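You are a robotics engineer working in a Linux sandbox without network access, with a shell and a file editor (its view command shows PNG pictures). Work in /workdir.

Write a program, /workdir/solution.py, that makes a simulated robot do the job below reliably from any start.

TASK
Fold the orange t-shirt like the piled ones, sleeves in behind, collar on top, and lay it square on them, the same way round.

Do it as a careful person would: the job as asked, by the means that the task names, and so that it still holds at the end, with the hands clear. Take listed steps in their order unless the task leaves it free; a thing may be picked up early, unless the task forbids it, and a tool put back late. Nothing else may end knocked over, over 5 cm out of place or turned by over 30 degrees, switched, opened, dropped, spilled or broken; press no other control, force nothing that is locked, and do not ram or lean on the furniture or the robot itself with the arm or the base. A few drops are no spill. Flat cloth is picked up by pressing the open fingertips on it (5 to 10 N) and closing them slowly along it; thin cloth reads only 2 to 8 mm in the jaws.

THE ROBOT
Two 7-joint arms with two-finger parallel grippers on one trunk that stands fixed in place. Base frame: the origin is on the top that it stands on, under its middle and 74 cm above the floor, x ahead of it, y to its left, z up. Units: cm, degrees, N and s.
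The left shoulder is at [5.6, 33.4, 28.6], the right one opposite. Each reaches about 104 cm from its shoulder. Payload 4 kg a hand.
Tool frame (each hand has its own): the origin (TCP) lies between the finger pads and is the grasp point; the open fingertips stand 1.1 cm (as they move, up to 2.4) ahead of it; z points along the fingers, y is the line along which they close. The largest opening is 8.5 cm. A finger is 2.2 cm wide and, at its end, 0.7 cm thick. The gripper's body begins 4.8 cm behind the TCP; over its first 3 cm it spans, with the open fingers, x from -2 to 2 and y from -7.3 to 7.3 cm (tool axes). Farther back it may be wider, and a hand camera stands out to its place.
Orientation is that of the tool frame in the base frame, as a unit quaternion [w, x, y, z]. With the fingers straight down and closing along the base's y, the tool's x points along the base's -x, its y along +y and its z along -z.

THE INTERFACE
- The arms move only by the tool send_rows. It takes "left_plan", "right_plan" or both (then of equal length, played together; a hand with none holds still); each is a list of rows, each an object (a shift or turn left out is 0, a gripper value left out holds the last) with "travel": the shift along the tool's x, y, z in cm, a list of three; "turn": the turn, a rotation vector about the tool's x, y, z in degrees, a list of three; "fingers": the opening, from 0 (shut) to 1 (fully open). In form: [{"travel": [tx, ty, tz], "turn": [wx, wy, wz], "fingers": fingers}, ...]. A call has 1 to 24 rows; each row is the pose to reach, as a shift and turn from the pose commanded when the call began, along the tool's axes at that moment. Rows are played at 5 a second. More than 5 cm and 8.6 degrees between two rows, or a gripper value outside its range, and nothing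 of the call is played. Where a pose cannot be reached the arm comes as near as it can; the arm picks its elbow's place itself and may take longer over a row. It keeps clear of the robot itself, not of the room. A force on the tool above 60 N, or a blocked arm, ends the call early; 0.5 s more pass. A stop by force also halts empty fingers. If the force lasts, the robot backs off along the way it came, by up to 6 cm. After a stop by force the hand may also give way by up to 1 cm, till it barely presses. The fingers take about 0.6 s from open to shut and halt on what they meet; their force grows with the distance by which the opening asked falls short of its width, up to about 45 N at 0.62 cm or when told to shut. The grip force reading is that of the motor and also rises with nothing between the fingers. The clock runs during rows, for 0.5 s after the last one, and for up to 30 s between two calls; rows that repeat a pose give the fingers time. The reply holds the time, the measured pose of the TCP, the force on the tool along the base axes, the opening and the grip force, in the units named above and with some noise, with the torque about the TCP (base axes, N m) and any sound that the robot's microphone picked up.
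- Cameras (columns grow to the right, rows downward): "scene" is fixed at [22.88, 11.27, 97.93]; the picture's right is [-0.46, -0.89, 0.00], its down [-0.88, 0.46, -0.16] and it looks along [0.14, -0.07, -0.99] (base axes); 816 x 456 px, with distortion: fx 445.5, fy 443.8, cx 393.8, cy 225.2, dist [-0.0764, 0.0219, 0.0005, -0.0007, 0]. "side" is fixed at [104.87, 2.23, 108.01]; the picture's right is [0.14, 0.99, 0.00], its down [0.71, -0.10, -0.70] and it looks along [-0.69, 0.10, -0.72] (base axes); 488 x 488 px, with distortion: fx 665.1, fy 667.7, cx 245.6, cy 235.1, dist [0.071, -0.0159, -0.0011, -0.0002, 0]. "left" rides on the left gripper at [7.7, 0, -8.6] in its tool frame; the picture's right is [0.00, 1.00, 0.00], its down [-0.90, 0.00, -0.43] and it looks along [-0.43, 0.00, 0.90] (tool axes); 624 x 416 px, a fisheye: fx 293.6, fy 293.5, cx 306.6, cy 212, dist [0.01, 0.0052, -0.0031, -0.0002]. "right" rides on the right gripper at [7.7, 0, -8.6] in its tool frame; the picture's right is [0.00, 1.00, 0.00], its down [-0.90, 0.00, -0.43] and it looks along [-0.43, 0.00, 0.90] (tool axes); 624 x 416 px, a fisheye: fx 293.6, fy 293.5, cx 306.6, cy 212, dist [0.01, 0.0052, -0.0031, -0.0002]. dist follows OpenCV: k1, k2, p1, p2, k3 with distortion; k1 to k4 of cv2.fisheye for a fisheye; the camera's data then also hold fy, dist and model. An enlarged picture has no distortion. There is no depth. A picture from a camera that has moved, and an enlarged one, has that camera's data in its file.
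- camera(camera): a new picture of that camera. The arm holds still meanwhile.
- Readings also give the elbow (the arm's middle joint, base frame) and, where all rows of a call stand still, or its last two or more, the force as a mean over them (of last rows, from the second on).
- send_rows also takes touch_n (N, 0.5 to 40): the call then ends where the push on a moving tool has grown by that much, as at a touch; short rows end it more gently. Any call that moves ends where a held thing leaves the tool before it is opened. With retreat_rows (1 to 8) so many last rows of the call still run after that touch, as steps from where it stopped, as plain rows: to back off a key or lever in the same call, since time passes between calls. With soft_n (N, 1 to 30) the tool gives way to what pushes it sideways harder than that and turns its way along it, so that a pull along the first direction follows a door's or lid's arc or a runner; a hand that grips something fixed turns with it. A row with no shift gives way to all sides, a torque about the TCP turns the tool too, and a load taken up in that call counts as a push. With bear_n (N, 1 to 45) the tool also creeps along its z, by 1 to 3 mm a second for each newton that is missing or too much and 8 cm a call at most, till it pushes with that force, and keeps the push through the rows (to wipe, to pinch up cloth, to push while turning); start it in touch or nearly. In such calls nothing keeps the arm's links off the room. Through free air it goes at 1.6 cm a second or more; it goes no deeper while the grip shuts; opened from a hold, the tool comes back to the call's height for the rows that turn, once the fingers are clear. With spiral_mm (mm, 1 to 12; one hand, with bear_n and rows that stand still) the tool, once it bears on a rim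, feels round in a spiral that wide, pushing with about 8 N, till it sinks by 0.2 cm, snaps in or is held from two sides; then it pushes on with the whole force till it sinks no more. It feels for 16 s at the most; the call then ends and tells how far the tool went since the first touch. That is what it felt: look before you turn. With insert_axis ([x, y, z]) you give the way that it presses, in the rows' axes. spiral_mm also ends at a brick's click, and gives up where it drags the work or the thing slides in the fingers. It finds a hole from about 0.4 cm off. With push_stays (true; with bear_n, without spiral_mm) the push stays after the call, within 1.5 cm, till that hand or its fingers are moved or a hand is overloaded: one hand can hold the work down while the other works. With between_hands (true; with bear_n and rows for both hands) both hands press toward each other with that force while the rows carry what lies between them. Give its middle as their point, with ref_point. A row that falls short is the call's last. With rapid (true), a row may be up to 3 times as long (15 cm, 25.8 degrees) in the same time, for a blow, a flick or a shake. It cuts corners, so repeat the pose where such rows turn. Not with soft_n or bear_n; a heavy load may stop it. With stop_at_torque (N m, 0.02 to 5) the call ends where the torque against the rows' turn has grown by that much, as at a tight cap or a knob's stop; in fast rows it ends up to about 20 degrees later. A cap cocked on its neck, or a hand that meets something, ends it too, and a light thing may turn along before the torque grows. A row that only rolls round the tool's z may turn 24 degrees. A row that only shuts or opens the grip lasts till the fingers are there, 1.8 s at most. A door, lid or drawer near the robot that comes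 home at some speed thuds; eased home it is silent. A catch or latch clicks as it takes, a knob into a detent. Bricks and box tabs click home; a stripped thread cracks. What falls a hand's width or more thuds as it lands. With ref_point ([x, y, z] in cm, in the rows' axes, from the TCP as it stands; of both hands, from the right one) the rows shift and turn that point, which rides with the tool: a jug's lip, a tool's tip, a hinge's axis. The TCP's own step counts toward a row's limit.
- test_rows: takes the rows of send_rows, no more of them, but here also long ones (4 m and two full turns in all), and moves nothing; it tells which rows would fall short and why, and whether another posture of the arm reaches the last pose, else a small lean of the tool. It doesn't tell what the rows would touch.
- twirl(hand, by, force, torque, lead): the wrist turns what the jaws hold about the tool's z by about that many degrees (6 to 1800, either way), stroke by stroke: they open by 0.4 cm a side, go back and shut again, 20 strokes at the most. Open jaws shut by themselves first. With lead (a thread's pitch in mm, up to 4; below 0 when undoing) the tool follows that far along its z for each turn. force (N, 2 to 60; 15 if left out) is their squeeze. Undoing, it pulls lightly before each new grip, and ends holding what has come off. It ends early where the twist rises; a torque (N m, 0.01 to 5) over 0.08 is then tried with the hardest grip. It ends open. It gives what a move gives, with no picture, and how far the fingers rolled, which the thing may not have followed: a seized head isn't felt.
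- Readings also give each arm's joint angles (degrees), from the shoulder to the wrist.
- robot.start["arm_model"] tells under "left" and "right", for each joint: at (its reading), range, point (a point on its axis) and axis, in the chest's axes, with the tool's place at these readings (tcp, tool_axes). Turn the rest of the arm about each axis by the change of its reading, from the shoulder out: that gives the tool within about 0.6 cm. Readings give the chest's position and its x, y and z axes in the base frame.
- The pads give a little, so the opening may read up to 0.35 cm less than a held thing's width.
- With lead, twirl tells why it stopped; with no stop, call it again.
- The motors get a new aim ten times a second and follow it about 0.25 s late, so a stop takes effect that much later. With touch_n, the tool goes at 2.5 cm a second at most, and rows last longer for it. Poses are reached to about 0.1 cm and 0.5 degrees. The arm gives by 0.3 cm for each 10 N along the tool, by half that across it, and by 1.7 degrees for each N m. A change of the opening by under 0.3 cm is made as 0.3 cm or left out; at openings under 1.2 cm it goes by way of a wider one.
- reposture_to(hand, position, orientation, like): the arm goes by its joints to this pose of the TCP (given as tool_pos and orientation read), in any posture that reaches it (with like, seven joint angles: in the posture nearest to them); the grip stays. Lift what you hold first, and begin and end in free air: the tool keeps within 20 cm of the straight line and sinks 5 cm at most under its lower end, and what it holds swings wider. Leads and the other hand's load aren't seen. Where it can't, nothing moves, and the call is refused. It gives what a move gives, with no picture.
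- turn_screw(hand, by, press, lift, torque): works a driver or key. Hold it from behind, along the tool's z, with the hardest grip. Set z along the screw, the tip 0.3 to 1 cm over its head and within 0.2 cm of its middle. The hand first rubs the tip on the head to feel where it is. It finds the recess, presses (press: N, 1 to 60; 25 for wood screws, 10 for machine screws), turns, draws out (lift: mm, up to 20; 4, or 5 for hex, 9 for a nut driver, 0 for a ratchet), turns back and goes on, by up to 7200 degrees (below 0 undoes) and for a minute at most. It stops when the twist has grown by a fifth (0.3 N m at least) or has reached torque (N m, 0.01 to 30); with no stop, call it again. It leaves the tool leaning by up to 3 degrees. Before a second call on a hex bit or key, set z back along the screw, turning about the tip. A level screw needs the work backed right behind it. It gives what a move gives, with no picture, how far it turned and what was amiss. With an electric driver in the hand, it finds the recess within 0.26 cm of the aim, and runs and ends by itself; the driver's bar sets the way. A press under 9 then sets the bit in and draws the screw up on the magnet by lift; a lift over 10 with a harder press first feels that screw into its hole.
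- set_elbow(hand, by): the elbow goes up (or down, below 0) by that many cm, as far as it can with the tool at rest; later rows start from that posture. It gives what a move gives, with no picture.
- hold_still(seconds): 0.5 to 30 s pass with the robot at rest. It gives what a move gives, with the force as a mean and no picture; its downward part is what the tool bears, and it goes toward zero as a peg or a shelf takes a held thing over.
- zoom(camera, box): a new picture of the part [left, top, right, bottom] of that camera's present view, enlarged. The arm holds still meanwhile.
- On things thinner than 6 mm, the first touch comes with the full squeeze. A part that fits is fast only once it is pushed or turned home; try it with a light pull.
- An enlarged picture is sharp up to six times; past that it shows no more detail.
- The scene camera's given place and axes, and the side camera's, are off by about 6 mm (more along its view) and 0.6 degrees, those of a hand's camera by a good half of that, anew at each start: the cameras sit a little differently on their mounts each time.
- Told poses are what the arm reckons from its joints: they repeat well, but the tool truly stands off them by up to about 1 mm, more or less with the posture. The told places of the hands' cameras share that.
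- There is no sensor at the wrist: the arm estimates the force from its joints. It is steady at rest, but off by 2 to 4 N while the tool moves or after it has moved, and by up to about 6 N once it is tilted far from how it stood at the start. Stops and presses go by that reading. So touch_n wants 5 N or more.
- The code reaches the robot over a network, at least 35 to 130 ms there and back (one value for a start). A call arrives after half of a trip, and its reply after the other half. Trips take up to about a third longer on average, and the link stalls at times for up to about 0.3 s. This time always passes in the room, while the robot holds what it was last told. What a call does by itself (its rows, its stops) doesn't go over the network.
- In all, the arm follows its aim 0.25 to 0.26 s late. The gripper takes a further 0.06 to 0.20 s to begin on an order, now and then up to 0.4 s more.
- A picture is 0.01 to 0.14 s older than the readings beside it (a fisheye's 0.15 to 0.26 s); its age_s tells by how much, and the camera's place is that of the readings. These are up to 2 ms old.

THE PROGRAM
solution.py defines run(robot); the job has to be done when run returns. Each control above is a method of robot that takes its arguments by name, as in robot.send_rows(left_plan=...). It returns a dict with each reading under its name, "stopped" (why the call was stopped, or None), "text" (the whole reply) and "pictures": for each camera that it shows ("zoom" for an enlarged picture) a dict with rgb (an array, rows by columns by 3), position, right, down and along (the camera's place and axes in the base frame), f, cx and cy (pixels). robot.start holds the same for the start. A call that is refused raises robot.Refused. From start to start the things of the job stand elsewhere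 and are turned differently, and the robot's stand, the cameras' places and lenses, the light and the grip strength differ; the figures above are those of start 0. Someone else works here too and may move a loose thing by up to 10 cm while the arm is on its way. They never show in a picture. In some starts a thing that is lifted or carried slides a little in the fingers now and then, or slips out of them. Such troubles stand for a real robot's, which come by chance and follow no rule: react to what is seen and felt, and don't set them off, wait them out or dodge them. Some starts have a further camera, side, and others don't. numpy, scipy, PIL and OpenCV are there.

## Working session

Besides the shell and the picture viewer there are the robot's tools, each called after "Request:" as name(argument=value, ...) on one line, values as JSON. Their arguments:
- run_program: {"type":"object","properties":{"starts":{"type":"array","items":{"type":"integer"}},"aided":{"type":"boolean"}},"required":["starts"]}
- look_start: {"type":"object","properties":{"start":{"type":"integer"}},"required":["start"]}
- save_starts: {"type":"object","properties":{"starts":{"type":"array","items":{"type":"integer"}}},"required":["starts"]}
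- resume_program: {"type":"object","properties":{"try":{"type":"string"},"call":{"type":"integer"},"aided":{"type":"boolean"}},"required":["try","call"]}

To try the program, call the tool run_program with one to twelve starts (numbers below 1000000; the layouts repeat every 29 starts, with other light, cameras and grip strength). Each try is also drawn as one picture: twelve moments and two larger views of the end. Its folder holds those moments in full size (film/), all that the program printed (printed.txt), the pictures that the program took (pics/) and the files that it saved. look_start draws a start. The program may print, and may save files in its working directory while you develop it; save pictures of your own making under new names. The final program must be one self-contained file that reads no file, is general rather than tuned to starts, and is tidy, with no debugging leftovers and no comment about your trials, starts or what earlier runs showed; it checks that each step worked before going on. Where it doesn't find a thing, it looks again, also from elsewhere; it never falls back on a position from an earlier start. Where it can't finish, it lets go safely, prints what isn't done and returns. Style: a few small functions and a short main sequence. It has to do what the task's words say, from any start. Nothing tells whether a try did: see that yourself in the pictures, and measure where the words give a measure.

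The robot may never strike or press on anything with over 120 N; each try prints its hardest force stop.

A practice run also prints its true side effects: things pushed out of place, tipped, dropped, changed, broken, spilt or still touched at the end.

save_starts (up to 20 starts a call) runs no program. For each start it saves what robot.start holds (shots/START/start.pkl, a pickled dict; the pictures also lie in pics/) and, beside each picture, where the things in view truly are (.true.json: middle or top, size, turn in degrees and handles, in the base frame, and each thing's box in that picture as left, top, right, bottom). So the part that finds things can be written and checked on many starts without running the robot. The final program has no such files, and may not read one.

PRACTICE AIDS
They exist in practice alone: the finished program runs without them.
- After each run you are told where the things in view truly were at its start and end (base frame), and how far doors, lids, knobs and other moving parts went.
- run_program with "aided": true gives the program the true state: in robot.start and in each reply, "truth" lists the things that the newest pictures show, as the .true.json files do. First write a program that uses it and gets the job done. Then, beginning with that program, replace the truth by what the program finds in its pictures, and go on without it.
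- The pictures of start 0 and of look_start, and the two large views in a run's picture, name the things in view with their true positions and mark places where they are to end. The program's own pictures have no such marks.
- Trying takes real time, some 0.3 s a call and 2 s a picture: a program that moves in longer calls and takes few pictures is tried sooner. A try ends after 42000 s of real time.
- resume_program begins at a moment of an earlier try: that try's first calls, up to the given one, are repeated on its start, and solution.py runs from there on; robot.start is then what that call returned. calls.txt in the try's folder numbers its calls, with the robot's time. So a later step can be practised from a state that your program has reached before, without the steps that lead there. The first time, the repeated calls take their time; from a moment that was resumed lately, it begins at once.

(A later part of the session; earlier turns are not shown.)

```bash
cd /workdir; cat src/c_arm.py
```

```text
# ---------------------------------------------------------------- arms

HANDS = ("left", "right")
OTHER = {"left": "right", "right": "left"}
BASE = {"left": 6 + 33j, "right": 6 - 33j}
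FOOTINGS = np.array([0, *BASE.values()])
SHOULDER_HEIGHT, UPPER_ARM, FOREARM = 28.6, 42.1, 31.4
TIP, WRIST = 2.4, 33.4  # from the shut fingertips back to the TCP, and to the wrist
HAND_BALLS = np.array([[0, 0, -2, 2], [0, 2.6, -7, 2.8], [0, -2.6, -7, 2.8], [0, 0, -12.5, 4.3], [0, 0, -19, 4.6],
                       [0, 0, -26, 4.6], [0, 0, -WRIST, 5.2], [7.7, 0, -12, 2.7], [5.5, 2.5, -18.5, 3],
                       [5.5, -2.5, -18.5, 3]])
FIXED_BALLS = np.array([[0, 0, 3, 6], [2, 0, 10, 5], [-13, 0, 70, 12]] + [[-z / 4, 0, z, 3] for z in range(18, 60, 7)]
                       + [[base.real, base.imag, z, 5] for base in BASE.values() for z in (4, 12, 20, 28)])
LOW, HOVER, FARTHEST = 9, 12, 68  # heights of the fingertips, and how far ahead any part of an arm may go
LINK_RADII = [5.4, 6.5, 8, 5.2, 6, 7.5, 9]  # wider toward the elbow, which the arm places by itself
LEANS = np.r_[0, (np.array([[10], [22], [35], [50], [68]]) * heading(np.arange(0, 360, 30))).ravel()]


def make_pose(place, height, yaw, lean=0):
    return np.stack(np.broadcast_arrays(np.real(place), np.imag(place), height, yaw, np.real(lean), np.imag(lean)), -1)


def place_of(pose):
    return pose[..., 0] + 1j * pose[..., 1]


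def raised(pose, by):
    return pose + make_pose(0, by, 0)


def turned(poses):
    """The tool's rotations at these poses."""
    _, _, _, yaw, lean_x, lean_y = np.reshape(poses, (-1, 6)).T
    upright = Rotation.from_euler("xz", np.c_[np.full_like(yaw, 180), yaw], degrees=True)
    return Rotation.from_rotvec(np.c_[lean_y, -lean_x, 0 * yaw], degrees=True) * upright


def dot(a, b):
    return (a * b).sum(-1, keepdims=True)


def normed(vectors):
    return vectors / np.sqrt(dot(vectors, vectors) + 1e-9)


def gaps(balls, others):
    """The least gap between each set of balls and each other set."""
    a, b = balls.reshape(-1, 4), others.reshape(-1, 4)
    squares = dot(a[:, :3], a[:, :3]) + dot(b[:, :3], b[:, :3]).T - 2 * a[:, :3] @ b[:, :3].T
    gap = np.sqrt(over(squares)) - a[:, 3:] - b[:, 3]
    return gap.reshape(*balls.shape[:2], *others.shape[:2]).min((1, 3))


def posture(hand, poses):
    """How awkward these poses are for the arm with its elbow up, and balls that cover the arm."""
    poses = np.reshape(poses, (-1, 6))
    axes = turned(poses).as_matrix()
    centres = poses[:, None, :3] + HAND_BALLS[:, :3] @ axes.transpose(0, 2, 1)
    shoulder, wrist = np.r_[xy(BASE[hand]), SHOULDER_HEIGHT], centres[:, 6]
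    span, line = np.linalg.norm(wrist - shoulder, axis=1, keepdims=True), normed(wrist - shoulder)
    along = (UPPER_ARM ** 2 - FOREARM ** 2 + span ** 2) / (2 * span)
    elbow = shoulder + along * line + np.sqrt(over(UPPER_ARM ** 2 - along ** 2)) * normed([0, 0, 1] - line * line[:, 2:])
    forearm, fingers = normed(wrist - elbow), axes[..., 2]
    hinge, outward = normed(np.cross(fingers, forearm)), place_of(wrist) - BASE[hand]
    bend = np.degrees(np.arccos(np.clip(dot(forearm, fingers)[:, 0], -1, 1)))
    roll = np.degrees(np.arccos(np.clip(dot(hinge, axes[..., 1])[:, 0], -1, 1)))
    roll = np.maximum(roll, np.abs(poses[:, 3] - bearing(outward)))
    links = np.stack([start + share * (elbow - start) for start in (wrist, shoulder + 0 * wrist)
                      for share in (0.25, 0.5, 0.75)] + [elbow], 1)
    balls = np.concatenate([np.dstack([centres, 0 * centres[..., 0] + HAND_BALLS[:, 3]]),
                            np.dstack([links, 0 * links[..., 0] + LINK_RADII])], 1)
    room = np.minimum(gaps(balls[:, :12], FIXED_BALLS[None])[:, 0], (balls[:, 1:, 2] - balls[:, 1:, 3]).min(1))
    behind = ((BASE[hand] - place_of(elbow)) / unit(outward)).real
    excess = [29.5 - span[:, 0], span[:, 0] - 68, (bend - 102) / 3, (25 - bend) / 4, (roll - 130) / 9,
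              (behind - 3) / 3, (20 - np.abs(outward)) / 3, 1.5 * (2.5 - room), (balls[..., 0] + balls[..., 3]).max(1) - FARTHEST]
    return (over(np.array(excess)) ** 2).sum(0), balls


class Course:
    """A hand's way with the leans it could take at each pose.

    For a pinch both fingertips stay level. With a roll, the hand keeps that lean along the pinched ridge.
    """

    def __init__(self, hand, way, surcharge=0, roll=None):
        low, ridge = way[:, 2:3] < LOW, heading(way[:, 3:4])
        self.leans = np.tile(LEANS, (len(way), 1)) if roll is None else ridge * (roll + 1j * np.linspace(-48, 48, 9))
        if low[0]:
            self.leans[0] = ridge[0] * (np.linspace(-42, 42, len(LEANS)) if roll is None else roll)
        self.hand, self.poses = hand, way[:, None] + make_pose(0, 0, 0, self.leans)
        strain, balls = posture(hand, self.poses)
        self.costs = strain.reshape(self.leans.shape) + np.abs(self.leans) ** 2 / np.where(low, 900, 2400) + surcharge / len(way)
        if low[0]:
            self.costs[0] += posture(hand, raised(self.poses[0], HOVER))[0]
        self.balls = balls.reshape(*self.leans.shape, -1, 4)
        self.least = self.costs.min(1).sum()


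def fit_pair(first, second, limit=np.inf):
    """The leans with which two courses stay in reach and clear of each other: the cost and the ways."""
    total, chosen = 0, []
    for k in range(len(first.poses)):
        costs = [course.costs[k].copy() for course in (first, second)]
        for cost, course, last in zip(costs, (first, second), chosen[-1] if chosen else ()):
            cost += np.abs(course.leans[k] - course.leans[k - 1, last]) ** 2 / 900
        for spread in (0, 6):
            a, b = (np.flatnonzero(cost <= cost.min() + spread) for cost in costs)
            clash = over(5 - gaps(first.balls[k, a], second.balls[k, b])) ** 2
            if not clash.any():
                break
        both = costs[0][a, None] + costs[1][b] + clash
        i, j = np.unravel_index(both.argmin(), both.shape)
        total += both[i, j]
        chosen.append((a[i], b[j]))
        if total > limit:
            return np.inf, None
    steps = np.arange(len(chosen))
    return total, {course.hand: course.poses[steps, pick] for course, pick in zip((first, second), zip(*chosen))}


def best_pair(pairs):
    best = np.inf, None
    for first, second in sorted(pairs, key=lambda pair: pair[0].least + pair[1].least):
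        if first.least + second.least < best[0]:
            best = min(best, fit_pair(first, second, best[0]), key=lambda result: result[0])
    return best


def pinch_courses(hand, way, twists, rolls):
    """The courses of a hand for a way that begins with a pinch: either way round, and a little twisted."""
    for flip, twist, roll in itertools.product((0, 180), twists, rolls):
        course = way + make_pose(0, 0, flip + twist)
        off = course[:, 3] - bearing(place_of(course) - BASE[hand])
        course[:, 3] -= 360 * round((off.min() + off.max()) / 720)
        yield Course(hand, course, abs(twist) / 18, roll)


def rest_pose(hand):
    outward = heading(10 * np.sign(BASE[hand].imag))
    return make_pose(BASE[hand] + 27 * outward, 44, bearing(outward))


def plan_ways(ways, twists=(0, -25, 25), rolls=(None,)):
    """Fit yaws and leans to the hands' ways: the cost, and each hand's poses. A hand with no way rests."""
    stops = len(next(iter(ways.values())))
    ways = {hand: ways.get(hand, np.tile(rest_pose(hand), (stops, 1))) for hand in HANDS}
    courses = [pinch_courses(hand, way, twists, rolls) if way[0, 2] < LOW else [Course(hand, way)]
               for hand, way in ways.items()]
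    return best_pair(itertools.product(*courses))


def reach_cost(hand, places):
    """A quick guess at how awkward it is to work at these places."""
    distance = np.abs(places - BASE[hand])
    excess = [(30 - distance) / 9, (20 - distance) / 3, (distance - 63) / 10, (distance - 86) / 2,
              (19 - np.abs(places)) / 3, (12 - np.real(places)) / 4]
    return (over(np.array(excess)) ** 2).sum(0)


def pair_cost(left, right):
    """A quick guess at how awkward it is to have the hands at these places together."""
    apart = []
    for sign, hand, own, other in ((-1, "left", left, right), (1, "right", right, left)):
        seen = (other - BASE[hand]) * np.conj(unit(own - BASE[hand]))
        apart.append(np.where(seen.real < np.abs(own - BASE[hand]), sign * seen.imag, np.abs(own - other)))
    return reach_cost("left", left) + reach_cost("right", right) + (over(15 - np.minimum(*apart)) / 5) ** 2


class Rig:
    """The robot, moved by poses of the fingertips."""

    def __init__(self, robot):
        self.robot, self.state = robot, dict(robot.start)
        self.yaw, self.holding = dict.fromkeys(HANDS, 0), set()

    def call(self, control, **arguments):
        reply = getattr(self.robot, control)(**arguments)
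        self.state.update(reply)
        return reply

    def picture(self, hand):
        return self.call("camera", camera=hand)["pictures"][hand]

    def tool(self, hand):
        return np.array(self.state[hand + "_tool_pos"]), Rotation.from_quat(np.roll(self.state[hand + "_orientation"], -1))

    def pose(self, hand):
        position, rotation = self.tool(hand)
        fingers = rotation.apply([0, 0, 1])
        lean = unit(place_of(fingers)) * np.degrees(np.arccos(np.clip(-fingers[2], -1, 1)))
        yaw = -bearing(place_of((turned(make_pose(0, 0, 0, lean))[0].inv() * rotation).apply([1, 0, 0])))
        tip = position + TIP * fingers
        return make_pose(place_of(tip), tip[2], self.yaw[hand] + wrap(yaw - self.yaw[hand]), lean)

    def holds(self, hand):
        return 0.12 < self.state[hand + "_grip_width"] < 2.4

    def settle(self, hand, pose):
        """Go to a pose by the joints, with the elbow up and the wrist bent the usual way."""
        rotation, swivel = turned(pose)[0], float(-np.sign(BASE[hand].imag) * bearing(place_of(pose) - BASE[hand]))
        self.call("reposture_to", hand=hand, position=(pose[:3] - rotation.apply([0, 0, TIP])).tolist(),
                  orientation=np.roll(rotation.as_quat(), 1).tolist(), like=[swivel, 15, 0, 90, 0, 75, 0])
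        self.yaw[hand] = pose[3]

    def unwind(self, limit=55):
        """Settle an arm whose elbow has swung out by more than that or whose wrist has flipped, lest a joint run out."""
        for hand in HANDS:
            joints = self.state[hand + "_joint angles"]
            if abs(joints[2]) > limit or joints[5] < 0:
                with contextlib.suppress(self.robot.Refused):
                    self.settle(hand, self.pose(hand))

    def rows(self, hand, poses, openings):
        position, rotation = self.tool(hand)
        goals = turned(poses)
        travels = rotation.inv().apply(poses[:, :3] - goals.apply([0, 0, TIP]) - position)
        turns = (rotation.inv() * goals).as_rotvec(degrees=True)
        return [{"travel": travel.tolist(), "turn": turn.tolist(),
                 **({} if np.isnan(cm) or hand in self.holding else {"fingers": cm / 8.5})}
                for travel, turn, cm in zip(travels, turns, openings)]

    def move(self, ways, openings=np.nan, step=4.4, **options):
        """Lead the hands through their poses together, free ones with these openings (cm); tell if they got there."""
        ways = {hand: np.vstack([self.pose(hand), way]) for hand, way in ways.items()}
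        legs = np.abs(np.diff(list(ways.values()), axis=1))
        swing = np.linalg.norm(legs[..., 4:], axis=2) + legs[..., 3]
        counts = np.ceil(np.maximum(np.linalg.norm(legs[..., :3], axis=2) / step, swing / 8.2).max(0) + 1e-6).astype(int)
        times = np.concatenate([k + np.arange(1, count + 1) / count for k, count in enumerate(counts)])
        openings = np.repeat(np.broadcast_to(openings, counts.shape), counts).astype(float)
        for part in np.array_split(np.arange(len(times)), np.ceil(len(times) / 24)):
            poses = {hand: np.array([np.interp(times[part], np.arange(len(way)), column) for column in way.T]).T
                     for hand, way in ways.items()}
            plans = {hand + "_plan": self.rows(hand, poses[hand], openings[part]) for hand in ways}
            stopped = self.call("send_rows", **plans, **options)["stopped"]
            self.yaw.update({hand: poses[hand][:, 3].mean() for hand in ways})
            self.yaw.update({hand: self.pose(hand)[3] for hand in ways})
            if stopped or any(np.linalg.norm(self.pose(hand)[:3] - poses[hand][-1, :3]) > 1.5 for hand in ways):
                return False
        return True

    def glide(self, ways, openings=np.nan):
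        """Like move, with the hands leaning further where reach or the other hand asks for it."""
        stops = len(next(iter(ways.values())))
        _, fitted = fit_pair(*(Course(hand, ways.get(hand, np.tile(self.pose(hand), (stops, 1)))) for hand in HANDS))
        return self.move({hand: fitted[hand] for hand in ways}, openings)

    def travel(self, goals, openings=np.nan):
        """Bring hands to new poses through free air, together or one after the other."""
        shares = np.linspace(0, 1, 7)[:, None]
        ways = {hand: self.pose(hand) + shares * (goals.get(hand, self.pose(hand)) - self.pose(hand)) for hand in HANDS}
        for hand in goals:
            ways[hand][1:-1, 2] = np.maximum(ways[hand][1:-1, 2], HOVER)
        together, early, late = np.arange(1, 7), np.minimum(np.arange(1, 13), 6), over(np.arange(-5, 7))
        timings = [(together, together)] + [(early, late), (late, early)] * (len(goals) == 2)
        _, fitted = best_pair([[Course(hand, ways[hand][timing], len(timing) / 6)
                                for hand, timing in zip(HANDS, pair)] for pair in timings])
        if not self.move({hand: np.vstack([fitted[hand][:-1], goals[hand]]) for hand in goals}, openings):
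            raise Setback("a hand did not get to its place")
```

```bash
cd /workdir; cat src/d_job.py
```

```text
# ---------------------------------------------------------------- places

SURVEY = (43 + 26j, 43 - 26j)
HANGING = 4  # the stop of a route at which the cloth hangs ready to be laid
FOLD, STRIP = 8.3, 9.1  # how far from its middle the shirt is pinched to tuck a side under, and where that fold ends up
COLLAR_END, WAIST, HEM_END = -3.9, -22.3, -39.5  # where along its length it is pinched
BODY = trace([-1.7, NECK, SHOULDER, HEM, np.conj(HEM), np.conj(SHOULDER), np.conj(NECK), -1.7], 7)
ASLANT = trace([22j, -14 + 21j, -26 + 12j, -31 - 1j, -30 - 15j, -21 - 17j, -22j], 7)  # held by a cuff and the far hem corner
SLEEVES = np.array([-9 + 19j, -15 + 22j, -9 - 19j, -15 - 22j])


class Scene:
    """The table and the pile as last seen."""

    def __init__(self, pictures):
        top, self.foreign = find_table(pictures)
        self.edge, self.pile = depth_in(top), None
        self.clear = self.clearance()

    def clearance(self):
        taken = self.foreign | (np.abs(MAP[..., None] - FOOTINGS) < 6).any(2)
        return -depth_in(taken | self.on_pile(MAP))

    def on_pile(self, places, margin=0.5):
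        if not self.pile:
            return np.zeros(np.shape(places), bool)
        return (np.abs(xy(self.pile.frame.local(places))) < np.array(self.pile[1:]) / 2 + margin).all(-1)

    def note_pile(self, picture):
        """Take the pile's place from a picture; tell if it shows that, or shows the pile where it was."""
        view = read_view(picture, PILE_TOP - 1.2)
        pile = find_pile(view)
        if pile:
            self.pile = pile
            self.clear = self.clearance()
        return bool(pile) or area(view.blue) > 250 and self.on_pile(MAP[view.blue], 1).mean() > 0.97

    def sites(self):
        """All the frames worth trying on the table, in a column."""
        spots = MAP[::10, ::10][(self.edge[::10, ::10] > 0) & (self.clear[::10, ::10] > 0)]
        spots = spots[(spots.real > 8) & (np.abs(spots) < 70)]
        return Frame(*(grid.reshape(-1, 1) for grid in np.meshgrid(spots, heading(np.arange(0, 360, 10)))))

    def crowding(self, places):
        """How badly cloth at each row of places would hang over the edge or lie against something."""
        costs = (over(1 - lookup(self.edge, places)) / 3) ** 2 + (over(2.5 - lookup(self.clear, places)) / 2) ** 2
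        return costs.sum(-1)

    def straying(self, places, height):
        """How badly a hand at these places would leave the free part of the table."""
        off = over(4 - lookup(self.edge, places))
        if np.ndim(height) or height >= LOW:
            return (np.minimum(off, over(np.abs(places) - 55)) / 2) ** 2
        return ((off + over(5 - lookup(self.clear, places)) + over(np.abs(places) - 58) / 2) / 2) ** 2

    def effort(self, left, right, height=0):
        """How awkward it is to have the hands at each row of places."""
        return (pair_cost(left, right) + self.straying(left, height) + self.straying(right, height)).sum(-1)


def choose_site(sites, costs, planner, tries=3):
    """The best of a few promising sites once the ways there are planned: the cost, the site and the ways."""
    results = []
    for _ in range(tries):
        k = np.argmin(costs)
        if results and costs[k] + 1.5 > min(result[0] for result in results):
            break
        site = Frame(sites.origin[k, 0], sites.ahead[k, 0])
        cost, ways = planner(site)
        results.append((cost + costs[k], site, ways))
        alike = (np.abs(sites.origin - site.origin) < 9) & (np.abs(sites.ahead - site.ahead) < 0.4)
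        costs = np.where(alike[:, 0], np.inf, costs)
    return cheapest(results)


def cheapest(results):
    return min(results, key=lambda result: result[0])


def laying_stops(length, drag, floor=0, end=1.0):
    """Distances along a site and heights by which hanging cloth of that length is laid down on it."""
    shares = np.array([0.96, 0.72, 0.48, 0.24])
    along = np.r_[-length - drag - 2, -(length + drag) * shares, -2, 0]
    return along, floor + np.r_[length + 3, length * shares + 0.5, end + 2.5, end]


def route(hold, toward, site, stops, turn):
    """Places, angles and heights from a hold, up over the cloth that lies toward that side, to the stops at a site."""
    along, heights = stops
    peeled, shares = hold.origin + toward * heights[0] / 4, np.array([0, 1 / 3, 2 / 3])
    places = np.r_[hold.origin, peeled + shares * (site.world(along[0]) - peeled), site.world(along)]
    angles = bearing(hold.ahead) + turn * np.r_[0, shares, np.ones(len(along))]
    return places, angles, np.r_[0, 0.7 * heights[0], heights[0] + 3, heights[0] + 3, heights]


def solo_ways(hold, toward, site, stops, twist=0, yaw=0):
    """The two ways for one hand to carry cloth by a hold, turning it either way round."""
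    turn = wrap(bearing(site.ahead / hold.ahead) + twist)
    routes = [route(hold, toward, site, stops, turn + more) for more in (0, -360 * np.sign(turn))]
    return [make_pose(places, heights, angles + yaw) for places, angles, heights in routes]


def pair_ways(hold, toward, site, stops, left, widening=1):
    """Ways for two hands that carry cloth by the places left and -left of a hold, without crossing."""
    start, end = (wrap(bearing(frame.ahead * left / 1j)) for frame in (hold, site))
    places, angles, heights = route(hold, toward, site, stops, end - start)
    left = left * np.where(np.arange(len(places)) > HANGING, widening, 1)
    return {hand: make_pose(places + sign * left * heading(angles), heights, angles + 90)
            for hand, sign in zip(HANDS, (1, -1))}


def carrying_cost(scene, sites, stops, left):
    along, heights = (values[[0, 2, 3, 4]] for values in stops)
    return (0.7 * scene.effort(sites.world(along + left), sites.world(along - left), heights)
            + scene.effort(sites.world(left), sites.world(-left)))


def folding_cost(scene, sites):
    """How awkward it would be to fold a shirt that lies at these sites, and to pile it."""
    collars, hems = (sites.world(end + FOLD * np.array([1j, -1j])) for end in (COLLAR_END, HEM_END))
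    tucking = np.minimum(scene.effort(collars, hems), scene.effort(hems, collars))
    piling = np.minimum(*(scene.effort(sites.world(WAIST + left), sites.world(WAIST - left))
                          + pair_cost(*(scene.pile.frame.world(np.array([-9, 9]) + at) for at in (left, -left))).sum()
                          for left in (7j, -7j)))
    return tucking + piling + scene.crowding(sites.world(BODY)) + 0.2 * scene.crowding(sites.world(SLEEVES))


# ---------------------------------------------------------------- looking

def look_pose(hand, place, height=46):
    outward = unit(place - BASE[hand])
    distance = np.clip(abs(place - BASE[hand]), 20, 60)
    lean = np.clip(distance - 27, 0, 12)
    return make_pose(BASE[hand] + (distance + 7 - lean) * outward, height, bearing(outward), lean * outward)


def look_at(rig, place, height=46):
    """A picture of a place from the nearer free hand."""
    hand, *others = sorted(set(HANDS) - rig.holding, key=lambda hand: abs(place - BASE[hand]))
    goals = {hand: look_pose(hand, place, height), **{other: rest_pose(other) for other in others}}
    rig.travel(goals, 8.5)
    rig.unwind(33)
    return rig.picture(hand)


def survey(rig):
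    """Raise both hands and take stock of the table: the scene, and roughly where the shirt lies."""
    for hand, place in zip(HANDS, SURVEY):
        rig.settle(hand, look_pose(hand, place, 48))
    pictures = [rig.picture(hand) for hand in HANDS]
    shirt, blue = (max(masks, key=area) for masks in zip(*((view.shirt, view.blue) for view in map(read_view, pictures))))
    scene = Scene(pictures)
    look_for_pile(rig, scene, MAP[blue].mean() if blue.any() else 30)
    return scene, MAP[shirt].mean() if shirt.any() else 30


def look_for_pile(rig, scene, guess):
    for place in (guess, guess + 8j, guess - 8j, *SURVEY):
        if scene.note_pile(look_at(rig, place)):
            return scene.pile
    raise Setback("the pile is not in full view")


def look_for_shirt(rig, guess, height=0.4):
    """A view of the whole shirt, looked for at a guess first."""
    for place in (guess, *SURVEY, 25, 20 + 55j, 20 - 55j):
        for looks_left in (2, 1, 0):
            view = read_view(look_at(rig, place), height)
            if area(view.shirt) < 100:
                break
            if not looks_left or area(morph(view.shirt, cv2.MORPH_DILATE, 1) & ~view.seen) < 4:
                return view
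            place = MAP[view.shirt].mean()
    raise Setback("the shirt is nowhere to be seen")


def check_unmoved(rig, hand, shirt, place, height):
    view = read_view(rig.picture(hand), height)
    near = view.seen & (np.abs(MAP - place) < 7)
    if area(near & (view.shirt != shirt)) > 0.25 * area(near):
        raise Setback("the shirt has been moved")


# ---------------------------------------------------------------- handling

GAPE, RUB, PRESS = 3, 0.34, 6  # the opening of the fingers as they are set on the cloth


def pinch(rig, scene, ways, shirt, outward=0, thickness=0.4, gape=GAPE, press=PRESS):
    """Take hold where the low ways begin. The finger on the inner side stays put, so the cloth does too."""
    grips = {hand: way[0] for hand, way in ways.items() if way[0, 2] < LOW}
    shifts, landings = {}, {}
    for hand, grip in grips.items():
        axis, floor = heading(grip[3] + 90), PILE_TOP * scene.on_pile(place_of(grip), 1)
        shifts[hand] = make_pose(axis * (outward / axis).real * gape / 2, 0, 0)
        landings[hand] = raised(grip + shifts[hand], floor + 1.1 * np.sin(np.radians(np.hypot(*grip[4:]))))
    rig.travel({hand: raised(landings[hand], HOVER) if hand in grips else way[0] for hand, way in ways.items()}, gape)
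    rig.unwind()
    for hand, grip in grips.items():
        check_unmoved(rig, hand, shirt, place_of(grip), landings[hand][2] + 0.4)
    rig.move({hand: [raised(pose, thickness + 0.9)] for hand, pose in landings.items()})
    press_and_close(rig, landings, shifts, gape, press)
    rig.holding.update(grips)
    if not all(map(rig.holds, grips)):
        raise Setback("the fingers caught no cloth")


def press_and_close(rig, landings, shifts, gape, press):
    for hand, pose in landings.items():
        rig.move({hand: [raised(pose, -pose[2] - 1)]}, touch_n=press)
    openings, shares = np.r_[np.linspace(gape, 1.3, 4)[1:], 0, 0], np.array([0.2, 0.4, 0.6, 0.85, 0.85])[:, None]
    rubs = {hand: make_pose(RUB * np.array([1, -0.5, 0.5, -0.5, 0.5]) * heading(pose[3]), 0, 0) for hand, pose in landings.items()}
    rig.move({hand: rig.pose(hand) - shares * shifts[hand] + rubs[hand] for hand in landings}, openings)


def carry(rig, ways, first=1, last=None, step=4.4):
    """Lead the hands through that part of their ways with the cloth held; if held up, settle the arms and go on."""
    for _ in range(2):
        arrived = rig.move({hand: way[first:last] for hand, way in ways.items()}, step=step)
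        if not all(map(rig.holds, rig.holding)):
            raise Setback("the shirt is not in the fingers")
        if arrived:
            return
        rig.unwind(15)
        first += np.argmin(sum(np.linalg.norm((way[first:last] - rig.pose(hand))[:, :3], axis=1) for hand, way in ways.items()))
    raise Setback("a hand was held up")


def hang(rig, ways):
    carry(rig, ways, 1, HANGING + 1)
    rig.unwind(60)


def let_go(rig, onward=0, opening=2.5):
    """Open the hands, stroke the pinched edge flat along that way, and lift them."""
    poses = {hand: rig.pose(hand) for hand in rig.holding}
    rig.holding.clear()
    stroke = make_pose(np.array([0, 0.5, 1, 1]) * onward, [0, 0.2, 0.8, HOVER], 0)
    rig.glide({hand: pose + stroke for hand, pose in poses.items()}, opening)


def put_down(rig, scene):
    """Lower whatever is still held on a free part of the table, and let go."""
    poses = {hand: rig.pose(hand) for hand in rig.holding}
    places = [place_of(pose) for hand, pose in poses.items() if rig.holds(hand) and pose[2] > LOW]
    if places:
        room = np.minimum(np.minimum(scene.edge, scene.clear), 20) - np.abs(MAP - np.mean(places)) / 6 - over(22 - MAP.real)
        shift = np.array([0, 1, 1]) * (MAP.flat[room.argmax()] - np.mean(places))
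        rig.glide({hand: make_pose(place_of(pose) + shift, [48, 48, LOW], pose[3]) for hand, pose in poses.items()})
    if poses:
        let_go(rig)


# ---------------------------------------------------------------- spreading

CORNER_INSET, CORNER_DRAG, FACE_UP = 2.0, 6, -3
FAR_INSET = 5
TWISTS = (50, -40, 140)  # how far the hanging shirt is turned before it is trailed, round by round


def outermost(scene, shirt, score):
    """The frame at the point of the outline with the best score, among those that fingers can be set on."""
    ring = outline(shirt)
    hindrance = 4 * over(1 - lookup(scene.edge, ring)) + 2 * over(1.5 - lookup(scene.clear, ring))
    return corner_at(shirt, ring[np.argmax(score(ring) - hindrance)])


def broad_corner(scene, shirt):
    middle, rounded = MAP[shirt].mean(), depth_in(morph(shirt, cv2.MORPH_OPEN, 3))
    return outermost(scene, shirt, lambda ring: np.abs(ring - middle) + 0.8 * lookup(rounded, ring))


def next_corner(scene, shirt, held, rounds):
    """A corner to try: after a round that failed, the far end of that round or else one that was not held."""
    if not held:
        return broad_corner(scene, shirt)
    if rounds % 3:
        return outermost(scene, shirt, lambda ring: np.abs(ring - held[0]) - np.abs(ring - held[1]) / 2)
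    return outermost(scene, shirt, lambda ring: np.abs(ring - MAP[shirt].mean()) - sum(over(12 - np.abs(ring - at)) for at in held))


def draw_out(rig, scene, shirt, corner, twist):
    """Lift the shirt by a corner and trail it along the table; give the frame of that corner."""
    hold, sites, stops = Frame(corner.world(-CORNER_INSET), corner.ahead), scene.sites(), laying_stops(42, CORNER_DRAG)
    ends = [sites.origin, sites.world(-39)][::-1 if scene.pile.frame.ahead.real < 0 else 1]
    costs = scene.effort(*ends) + scene.crowding(sites.world(np.add.outer([-8j, 8j], [-12, -22, -32, -41]).ravel()))
    stop_places, results = sites.world(stops[0][::2]), []
    for hand in HANDS:
        def planner(site):
            ways = solo_ways(hold, -hold.ahead, site, stops, twist)
            return cheapest([plan_ways({hand: way}, (0, -15, 15)) for way in ways])

        carrying = reach_cost(hand, stop_places) + scene.straying(stop_places, stops[1][::2])
        results.append(choose_site(sites, costs + carrying.sum(1) + reach_cost(hand, hold.origin), planner))
    _, site, ways = cheapest(results)
    pinch(rig, scene, ways, shirt)
    hang(rig, ways)
    carry(rig, ways, HANGING + 1)
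    let_go(rig)
    return site


def stretch(rig, scene, ways):
    """Draw the hands apart till the hanging cloth is taut, and fit the rest of their ways to that width."""
    left, right = (place_of(ways[hand][-1]) for hand in HANDS)
    across, apart = unit(left - right), lambda: abs(place_of(rig.pose("left") - rig.pose("right")))
    outward = make_pose(across * (52 - apart()) / 2, 0, 0)
    rig.move({"left": [rig.pose("left") + outward], "right": [rig.pose("right") - outward]}, touch_n=5)
    change = across * (apart() - 1 - abs(left - right))
    results = []
    for share in (0.5, 0.25, 0.75, 0, 1):
        moved = {hand: make_pose(place_of(ways[hand]) + part * change, ways[hand][:, 2], ways[hand][:, 3])[HANGING:]
                 for hand, part in zip(HANDS, (share, share - 1))}
        cost, moved = plan_ways(moved)
        results.append((cost + abs(share - 0.5) + scene.effort(*(place_of(moved[hand][-1:]) for hand in HANDS)), moved))
    return cheapest(results)[1]


def open_out(rig, scene, trail):
    """Take both ends of the trailed shirt, hang it taut and lay it down; give its place and the places held."""
    shirt = look_for_shirt(rig, trail.world(-20)).shirt
    near = outermost(scene, shirt, lambda ring: trail.local(ring).real - np.abs(trail.local(ring).imag) / 4)
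    far = outermost(scene, shirt, lambda ring: np.abs(ring - near.origin))
    far = Frame(far.world(CORNER_INSET - FAR_INSET), far.ahead)
    span = near.world(-CORNER_INSET) - far.world(-CORNER_INSET)
    sites, stops, results = scene.sites(), laying_stops(32, 3), []
    for nearward, leftward in itertools.product((1j, -1j), repeat=2):
        hold, left = Frame(far.world(-CORNER_INSET) + span / 2, unit(span) / nearward), leftward * abs(span) / 2
        corners = dict(zip(HANDS, (near, far) if nearward == leftward else (far, near)))

        def planner(site):
            ways = pair_ways(hold, 0, site, stops, left, 46 / abs(span))
            for hand, corner in corners.items():
                ways[hand][0, 3] += np.clip(wrap(bearing((corner.ahead / span) ** 2)) / 2, -45, 45)
            return plan_ways(ways, (0, -20, 20))

        shoulders = [sites.world(-8 + 22 * nearward), sites.world(-23 + 8 * nearward)][::round((nearward / leftward).real)]
        cloth = ASLANT.real + nearward * ASLANT.imag
        costs = carrying_cost(scene, sites, stops, 23 * leftward) + scene.effort(*shoulders) + scene.crowding(sites.world(cloth))
        costs += sum(over(np.abs(sites.world(-13) - base) - 58)[:, 0] / 6 for base in BASE.values()) ** 2
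        costs += np.abs(sites.ahead - hold.ahead)[:, 0] ** 2 / 2 + FACE_UP * (nearward.imag < 0)
        if pair_cost(hold.world(left), hold.world(-left)) < pair_cost(hold.world(-left), hold.world(left)) + 3:
            results.append(choose_site(sites, costs, planner))
    _, site, ways = cheapest(results)
    pinch(rig, scene, ways, shirt)
    hang(rig, ways)
    laying = stretch(rig, scene, ways)
    carry(rig, laying)
    let_go(rig, 2 * site.ahead)
    order = sorted(HANDS, key=lambda hand: abs(place_of(ways[hand][0]) - near.origin))
    return site.world(-13), [place_of(laying[hand][-1]) for hand in order]


SHOULDER_GRIP = 12.5


def edge_grips(scene, shirt, frame, across, deeper=0):
    """A hold for two hands, that far across a frame and just inside the cloth's edge ahead; and its left place."""
    local = frame.local(MAP[morph(shirt, cv2.MORPH_OPEN, 1)])
    score = local.real - 1.5 * over(3 - np.abs(lookup(scene.clear, frame.world(local - 1)))) ** 2
    left, right = (frame.world(local[np.argmax(score - 4 * np.abs(local.imag - side))] - GAPE - deeper)
                   for side in (across, -across))
    return Frame((left + right) / 2, unit(left - right) / 1j), 1j * abs(left - right) / 2


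def spread(rig, scene, view, frame, by_shoulders, across=None, deeper=0, folded=False):
    """Lift the shirt by the end that the frame points to, and lay it face up where it can be folded."""
    hold, across = edge_grips(scene, view.shirt, frame, across or (SHOULDER_GRIP if by_shoulders else 13.3), deeper)
    outward, length, neck = hold.ahead, 35 if by_shoulders else 38, 7
    if by_shoulders and area(view.printed) < 1.5:
        hold = Frame(hold.origin, -outward)
    sites, stops, results = scene.sites(), laying_stops(length, 3), []
    flats = Frame(sites.world(neck), sites.ahead) if by_shoulders else Frame(sites.world(-length), -sites.ahead)
    folding = folding_cost(scene, flats)
    for left in (across, -across):
        costs = folding + carrying_cost(scene, sites, stops, left) + pair_cost(hold.world(left), hold.world(-left))
        results.append(choose_site(sites, costs, lambda site: plan_ways(pair_ways(hold, -outward, site, stops, left), (0, -25, 25, -55, 55))))
    _, site, ways = cheapest(results)
    pinch(rig, scene, ways, view.shirt, outward, 2.5 if folded else 0.4)
    hang(rig, ways)
    carry(rig, ways, HANGING + 1)
    let_go(rig, 4 * site.ahead)
    return site.world(-14)


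def lay_flat(rig, scene, place):
    """Get the shirt to lie flat, face up, at a good site; give its frame, at the neck."""
    held, rounds, spreads = [], 0, 0
    for _ in range(9):
        view = look_for_shirt(rig, place)
        whole, misfit = match(view.shirt, SKIRT + YOKE)
        (upper, upper_misfit), (skirt, skirt_misfit) = (
            min((match(view.shirt, edges) for edges in kinds), key=lambda fit: fit[1])
            for kinds in ((UPPER_EDGE, mirrored(UPPER_EDGE)), (SKIRT,)))
        if misfit < 0.9:
            extra = folding_cost(scene, Frame(*np.reshape(whole, (2, 1, 1))))[0] - folding_cost(scene, scene.sites()).min()
            if area(view.printed) > 10 and extra < 10 + 10 * spreads:
                return whole
            place, spreads = spread(rig, scene, view, whole, True), spreads + 1
        elif upper_misfit < 0.65:
            place, spreads = spread(rig, scene, view, upper, True), spreads + 1
        elif skirt_misfit < 0.75:
            by_shoulders = skirt.local(MAP[view.shirt]).real.max() > -5
            place = spread(rig, scene, view, skirt if by_shoulders else Frame(skirt.origin, -skirt.ahead), by_shoulders)
        else:
            trail = draw_out(rig, scene, view.shirt, next_corner(scene, view.shirt, held, rounds), TWISTS[rounds % 3])
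            (place, held), rounds = open_out(rig, scene, trail), rounds + 1
    raise Setback("the shirt would not lie flat")


# ---------------------------------------------------------------- folding

def shape(left, right):
    """The edges that show of a shirt that is that wide to either side of its middle."""
    return [[-1.3 - 8j, *NECKLINE, -1.3 + 8j], [HEM.real + 17 + 1j * left, HEM.real + 1j * left, HEM.real - 1j * right, HEM.real + 17 - 1j * right]]


def tuck(rig, scene, shirt, frame, side, drag):
    """Lift one fold line till the side beyond it hangs free, and lay the line back with that side underneath."""
    outward = 1j * side * frame.ahead
    local = frame.local(MAP[shirt])
    line = local.real[np.abs(local.imag - side * (FOLD - 1)) < 1]
    ends = min(np.percentile(line, 99.5) - 2.7, COLLAR_END + 1), line.min() + 2
    inward, heights = np.array([0, 4.2, 14, 7, -drag]), [0, 10.4, 16, 8, 1.2]
    ways = [make_pose(frame.world(end + 1j * side * fold) - inward * outward, heights, bearing(frame.ahead))
            for end, fold in zip(ends, (FOLD - TAPER, FOLD + TAPER))]
    _, ways = cheapest([plan_ways(dict(zip(order, ways)), (0, -12, 12)) for order in (HANDS, HANDS[::-1])])
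    pinch(rig, scene, ways, shirt)
    carry(rig, ways, 1, 3)
    carry(rig, ways, 3, step=3)
    let_go(rig, STROKE * outward)


STROKE, TAPER = 1, 0.4


def tuck_sides(rig, scene, frame):
    """Tuck both sides under, sleeves and all, till nothing stands out; give the strip's mask and box."""
    widths = {1: HEM.imag, -1: HEM.imag}
    for tucks_left in (4, 3, 2, 1, 0):
        shirt = look_for_shirt(rig, frame.world(-20), 0.6).shirt
        frame, misfit = match(shirt, shape(*widths.values()), frame)
        across = frame.local(MAP[morph(shirt, cv2.MORPH_OPEN, 0.5)]).imag
        standing_out = [side for side in widths if (side * across).max() > STRIP + 2]
        if not standing_out:
            return shirt, box_round(shirt, frame.ahead)
        if misfit > 1.6 or not tucks_left:
            raise Setback("the sides did not go under")
        side = max(standing_out, key=widths.get)
        tuck(rig, scene, shirt, frame, side, 1 * (widths[-side] > STRIP))
        widths[side] = STRIP


WAIST_INSET, WAIST_GAPE, WAIST_PRESS, SLACK, ROLL, LAST, END, DRAG = 3.2, 4.5, 10, 0.4, 10, -9.8, 2.4, -1


def plan_piling(pile, hold, across):
    """The cost and the ways of bringing a strip onto the pile, held that far to either side of its waist."""
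    stops = LAST + (DRAG - WAIST) * np.array([1, 1, 0.5, 0]), PILE_TOP + np.array([2 - WAIST, -1 - WAIST, (END - 1 - WAIST) / 2, END])
    ways = pair_ways(hold, 0, pile, stops, 1j * across * np.sign(pile.ahead.real))
    inward = np.r_[0, np.ones(len(stops[0]) + 2), 0] * unit(place_of(ways["right"] - ways["left"]))
    ways = {hand: ways[hand] + sign * make_pose(SLACK * inward, 0, 0, ROLL * inward) for hand, sign in zip(HANDS, (1, -1))}
    return plan_ways(ways, (0,), range(-40, 41, 10))


def pile_up(rig, scene, shirt, strip):
    """Lift the strip by its waist, so that it hangs doubled, and lay it on the pile with the collar half on top."""
    pile = look_for_pile(rig, scene, scene.pile.frame.origin).frame
    waist = strip.length / 2 + WAIST
    local = strip.frame.local(MAP[shirt])
    low, high = np.percentile(local.imag[np.abs(local.real - waist) < 2], [1, 99])
    hold = Frame(strip.frame.world(waist + 0.5j * (low + high)), strip.frame.ahead)
    _, ways = plan_piling(pile, hold, (high - low) / 2 - WAIST_INSET)
    pinch(rig, scene, ways, shirt, 0, 1.2, WAIST_GAPE, WAIST_PRESS)
    hang(rig, ways)
    carry(rig, ways, HANGING + 1, step=2.5)
    let_go(rig, 0, 3.5)


def take_off(rig, scene):
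    """Lift the shirt from the pile by the top layer at its shoulders, and spread it again."""
    view = look_for_shirt(rig, scene.pile.frame.origin, PILE_TOP + 1)
    return spread(rig, scene, view, box_round(view.shirt, scene.pile.frame.ahead).frame, True, 6.5, 1.5, True)


def misplacement(rig, scene):
    """How far the edges of the shirt lie from those of the pile, in cm."""
    pile = scene.pile
    local = xy(pile.frame.local(outline(look_for_shirt(rig, pile.frame.origin, PILE_TOP + 1).shirt)))
    return np.abs(np.r_[local.max(0), -local.min(0)] - np.tile(pile[1:], 2) / 2).max()


AGAIN = False


def run(robot):
    rig = Rig(robot)
    scene, place = survey(rig)
    for _ in range(4):
        try:
            frame = lay_flat(rig, scene, place)
            pile_up(rig, scene, *tuck_sides(rig, scene, frame))
            print("off by %.1f" % misplacement(rig, scene))
            if not AGAIN:
                return
            place = take_off(rig, scene)
        except Setback as setback:
            print(setback)
            put_down(rig, scene)
```

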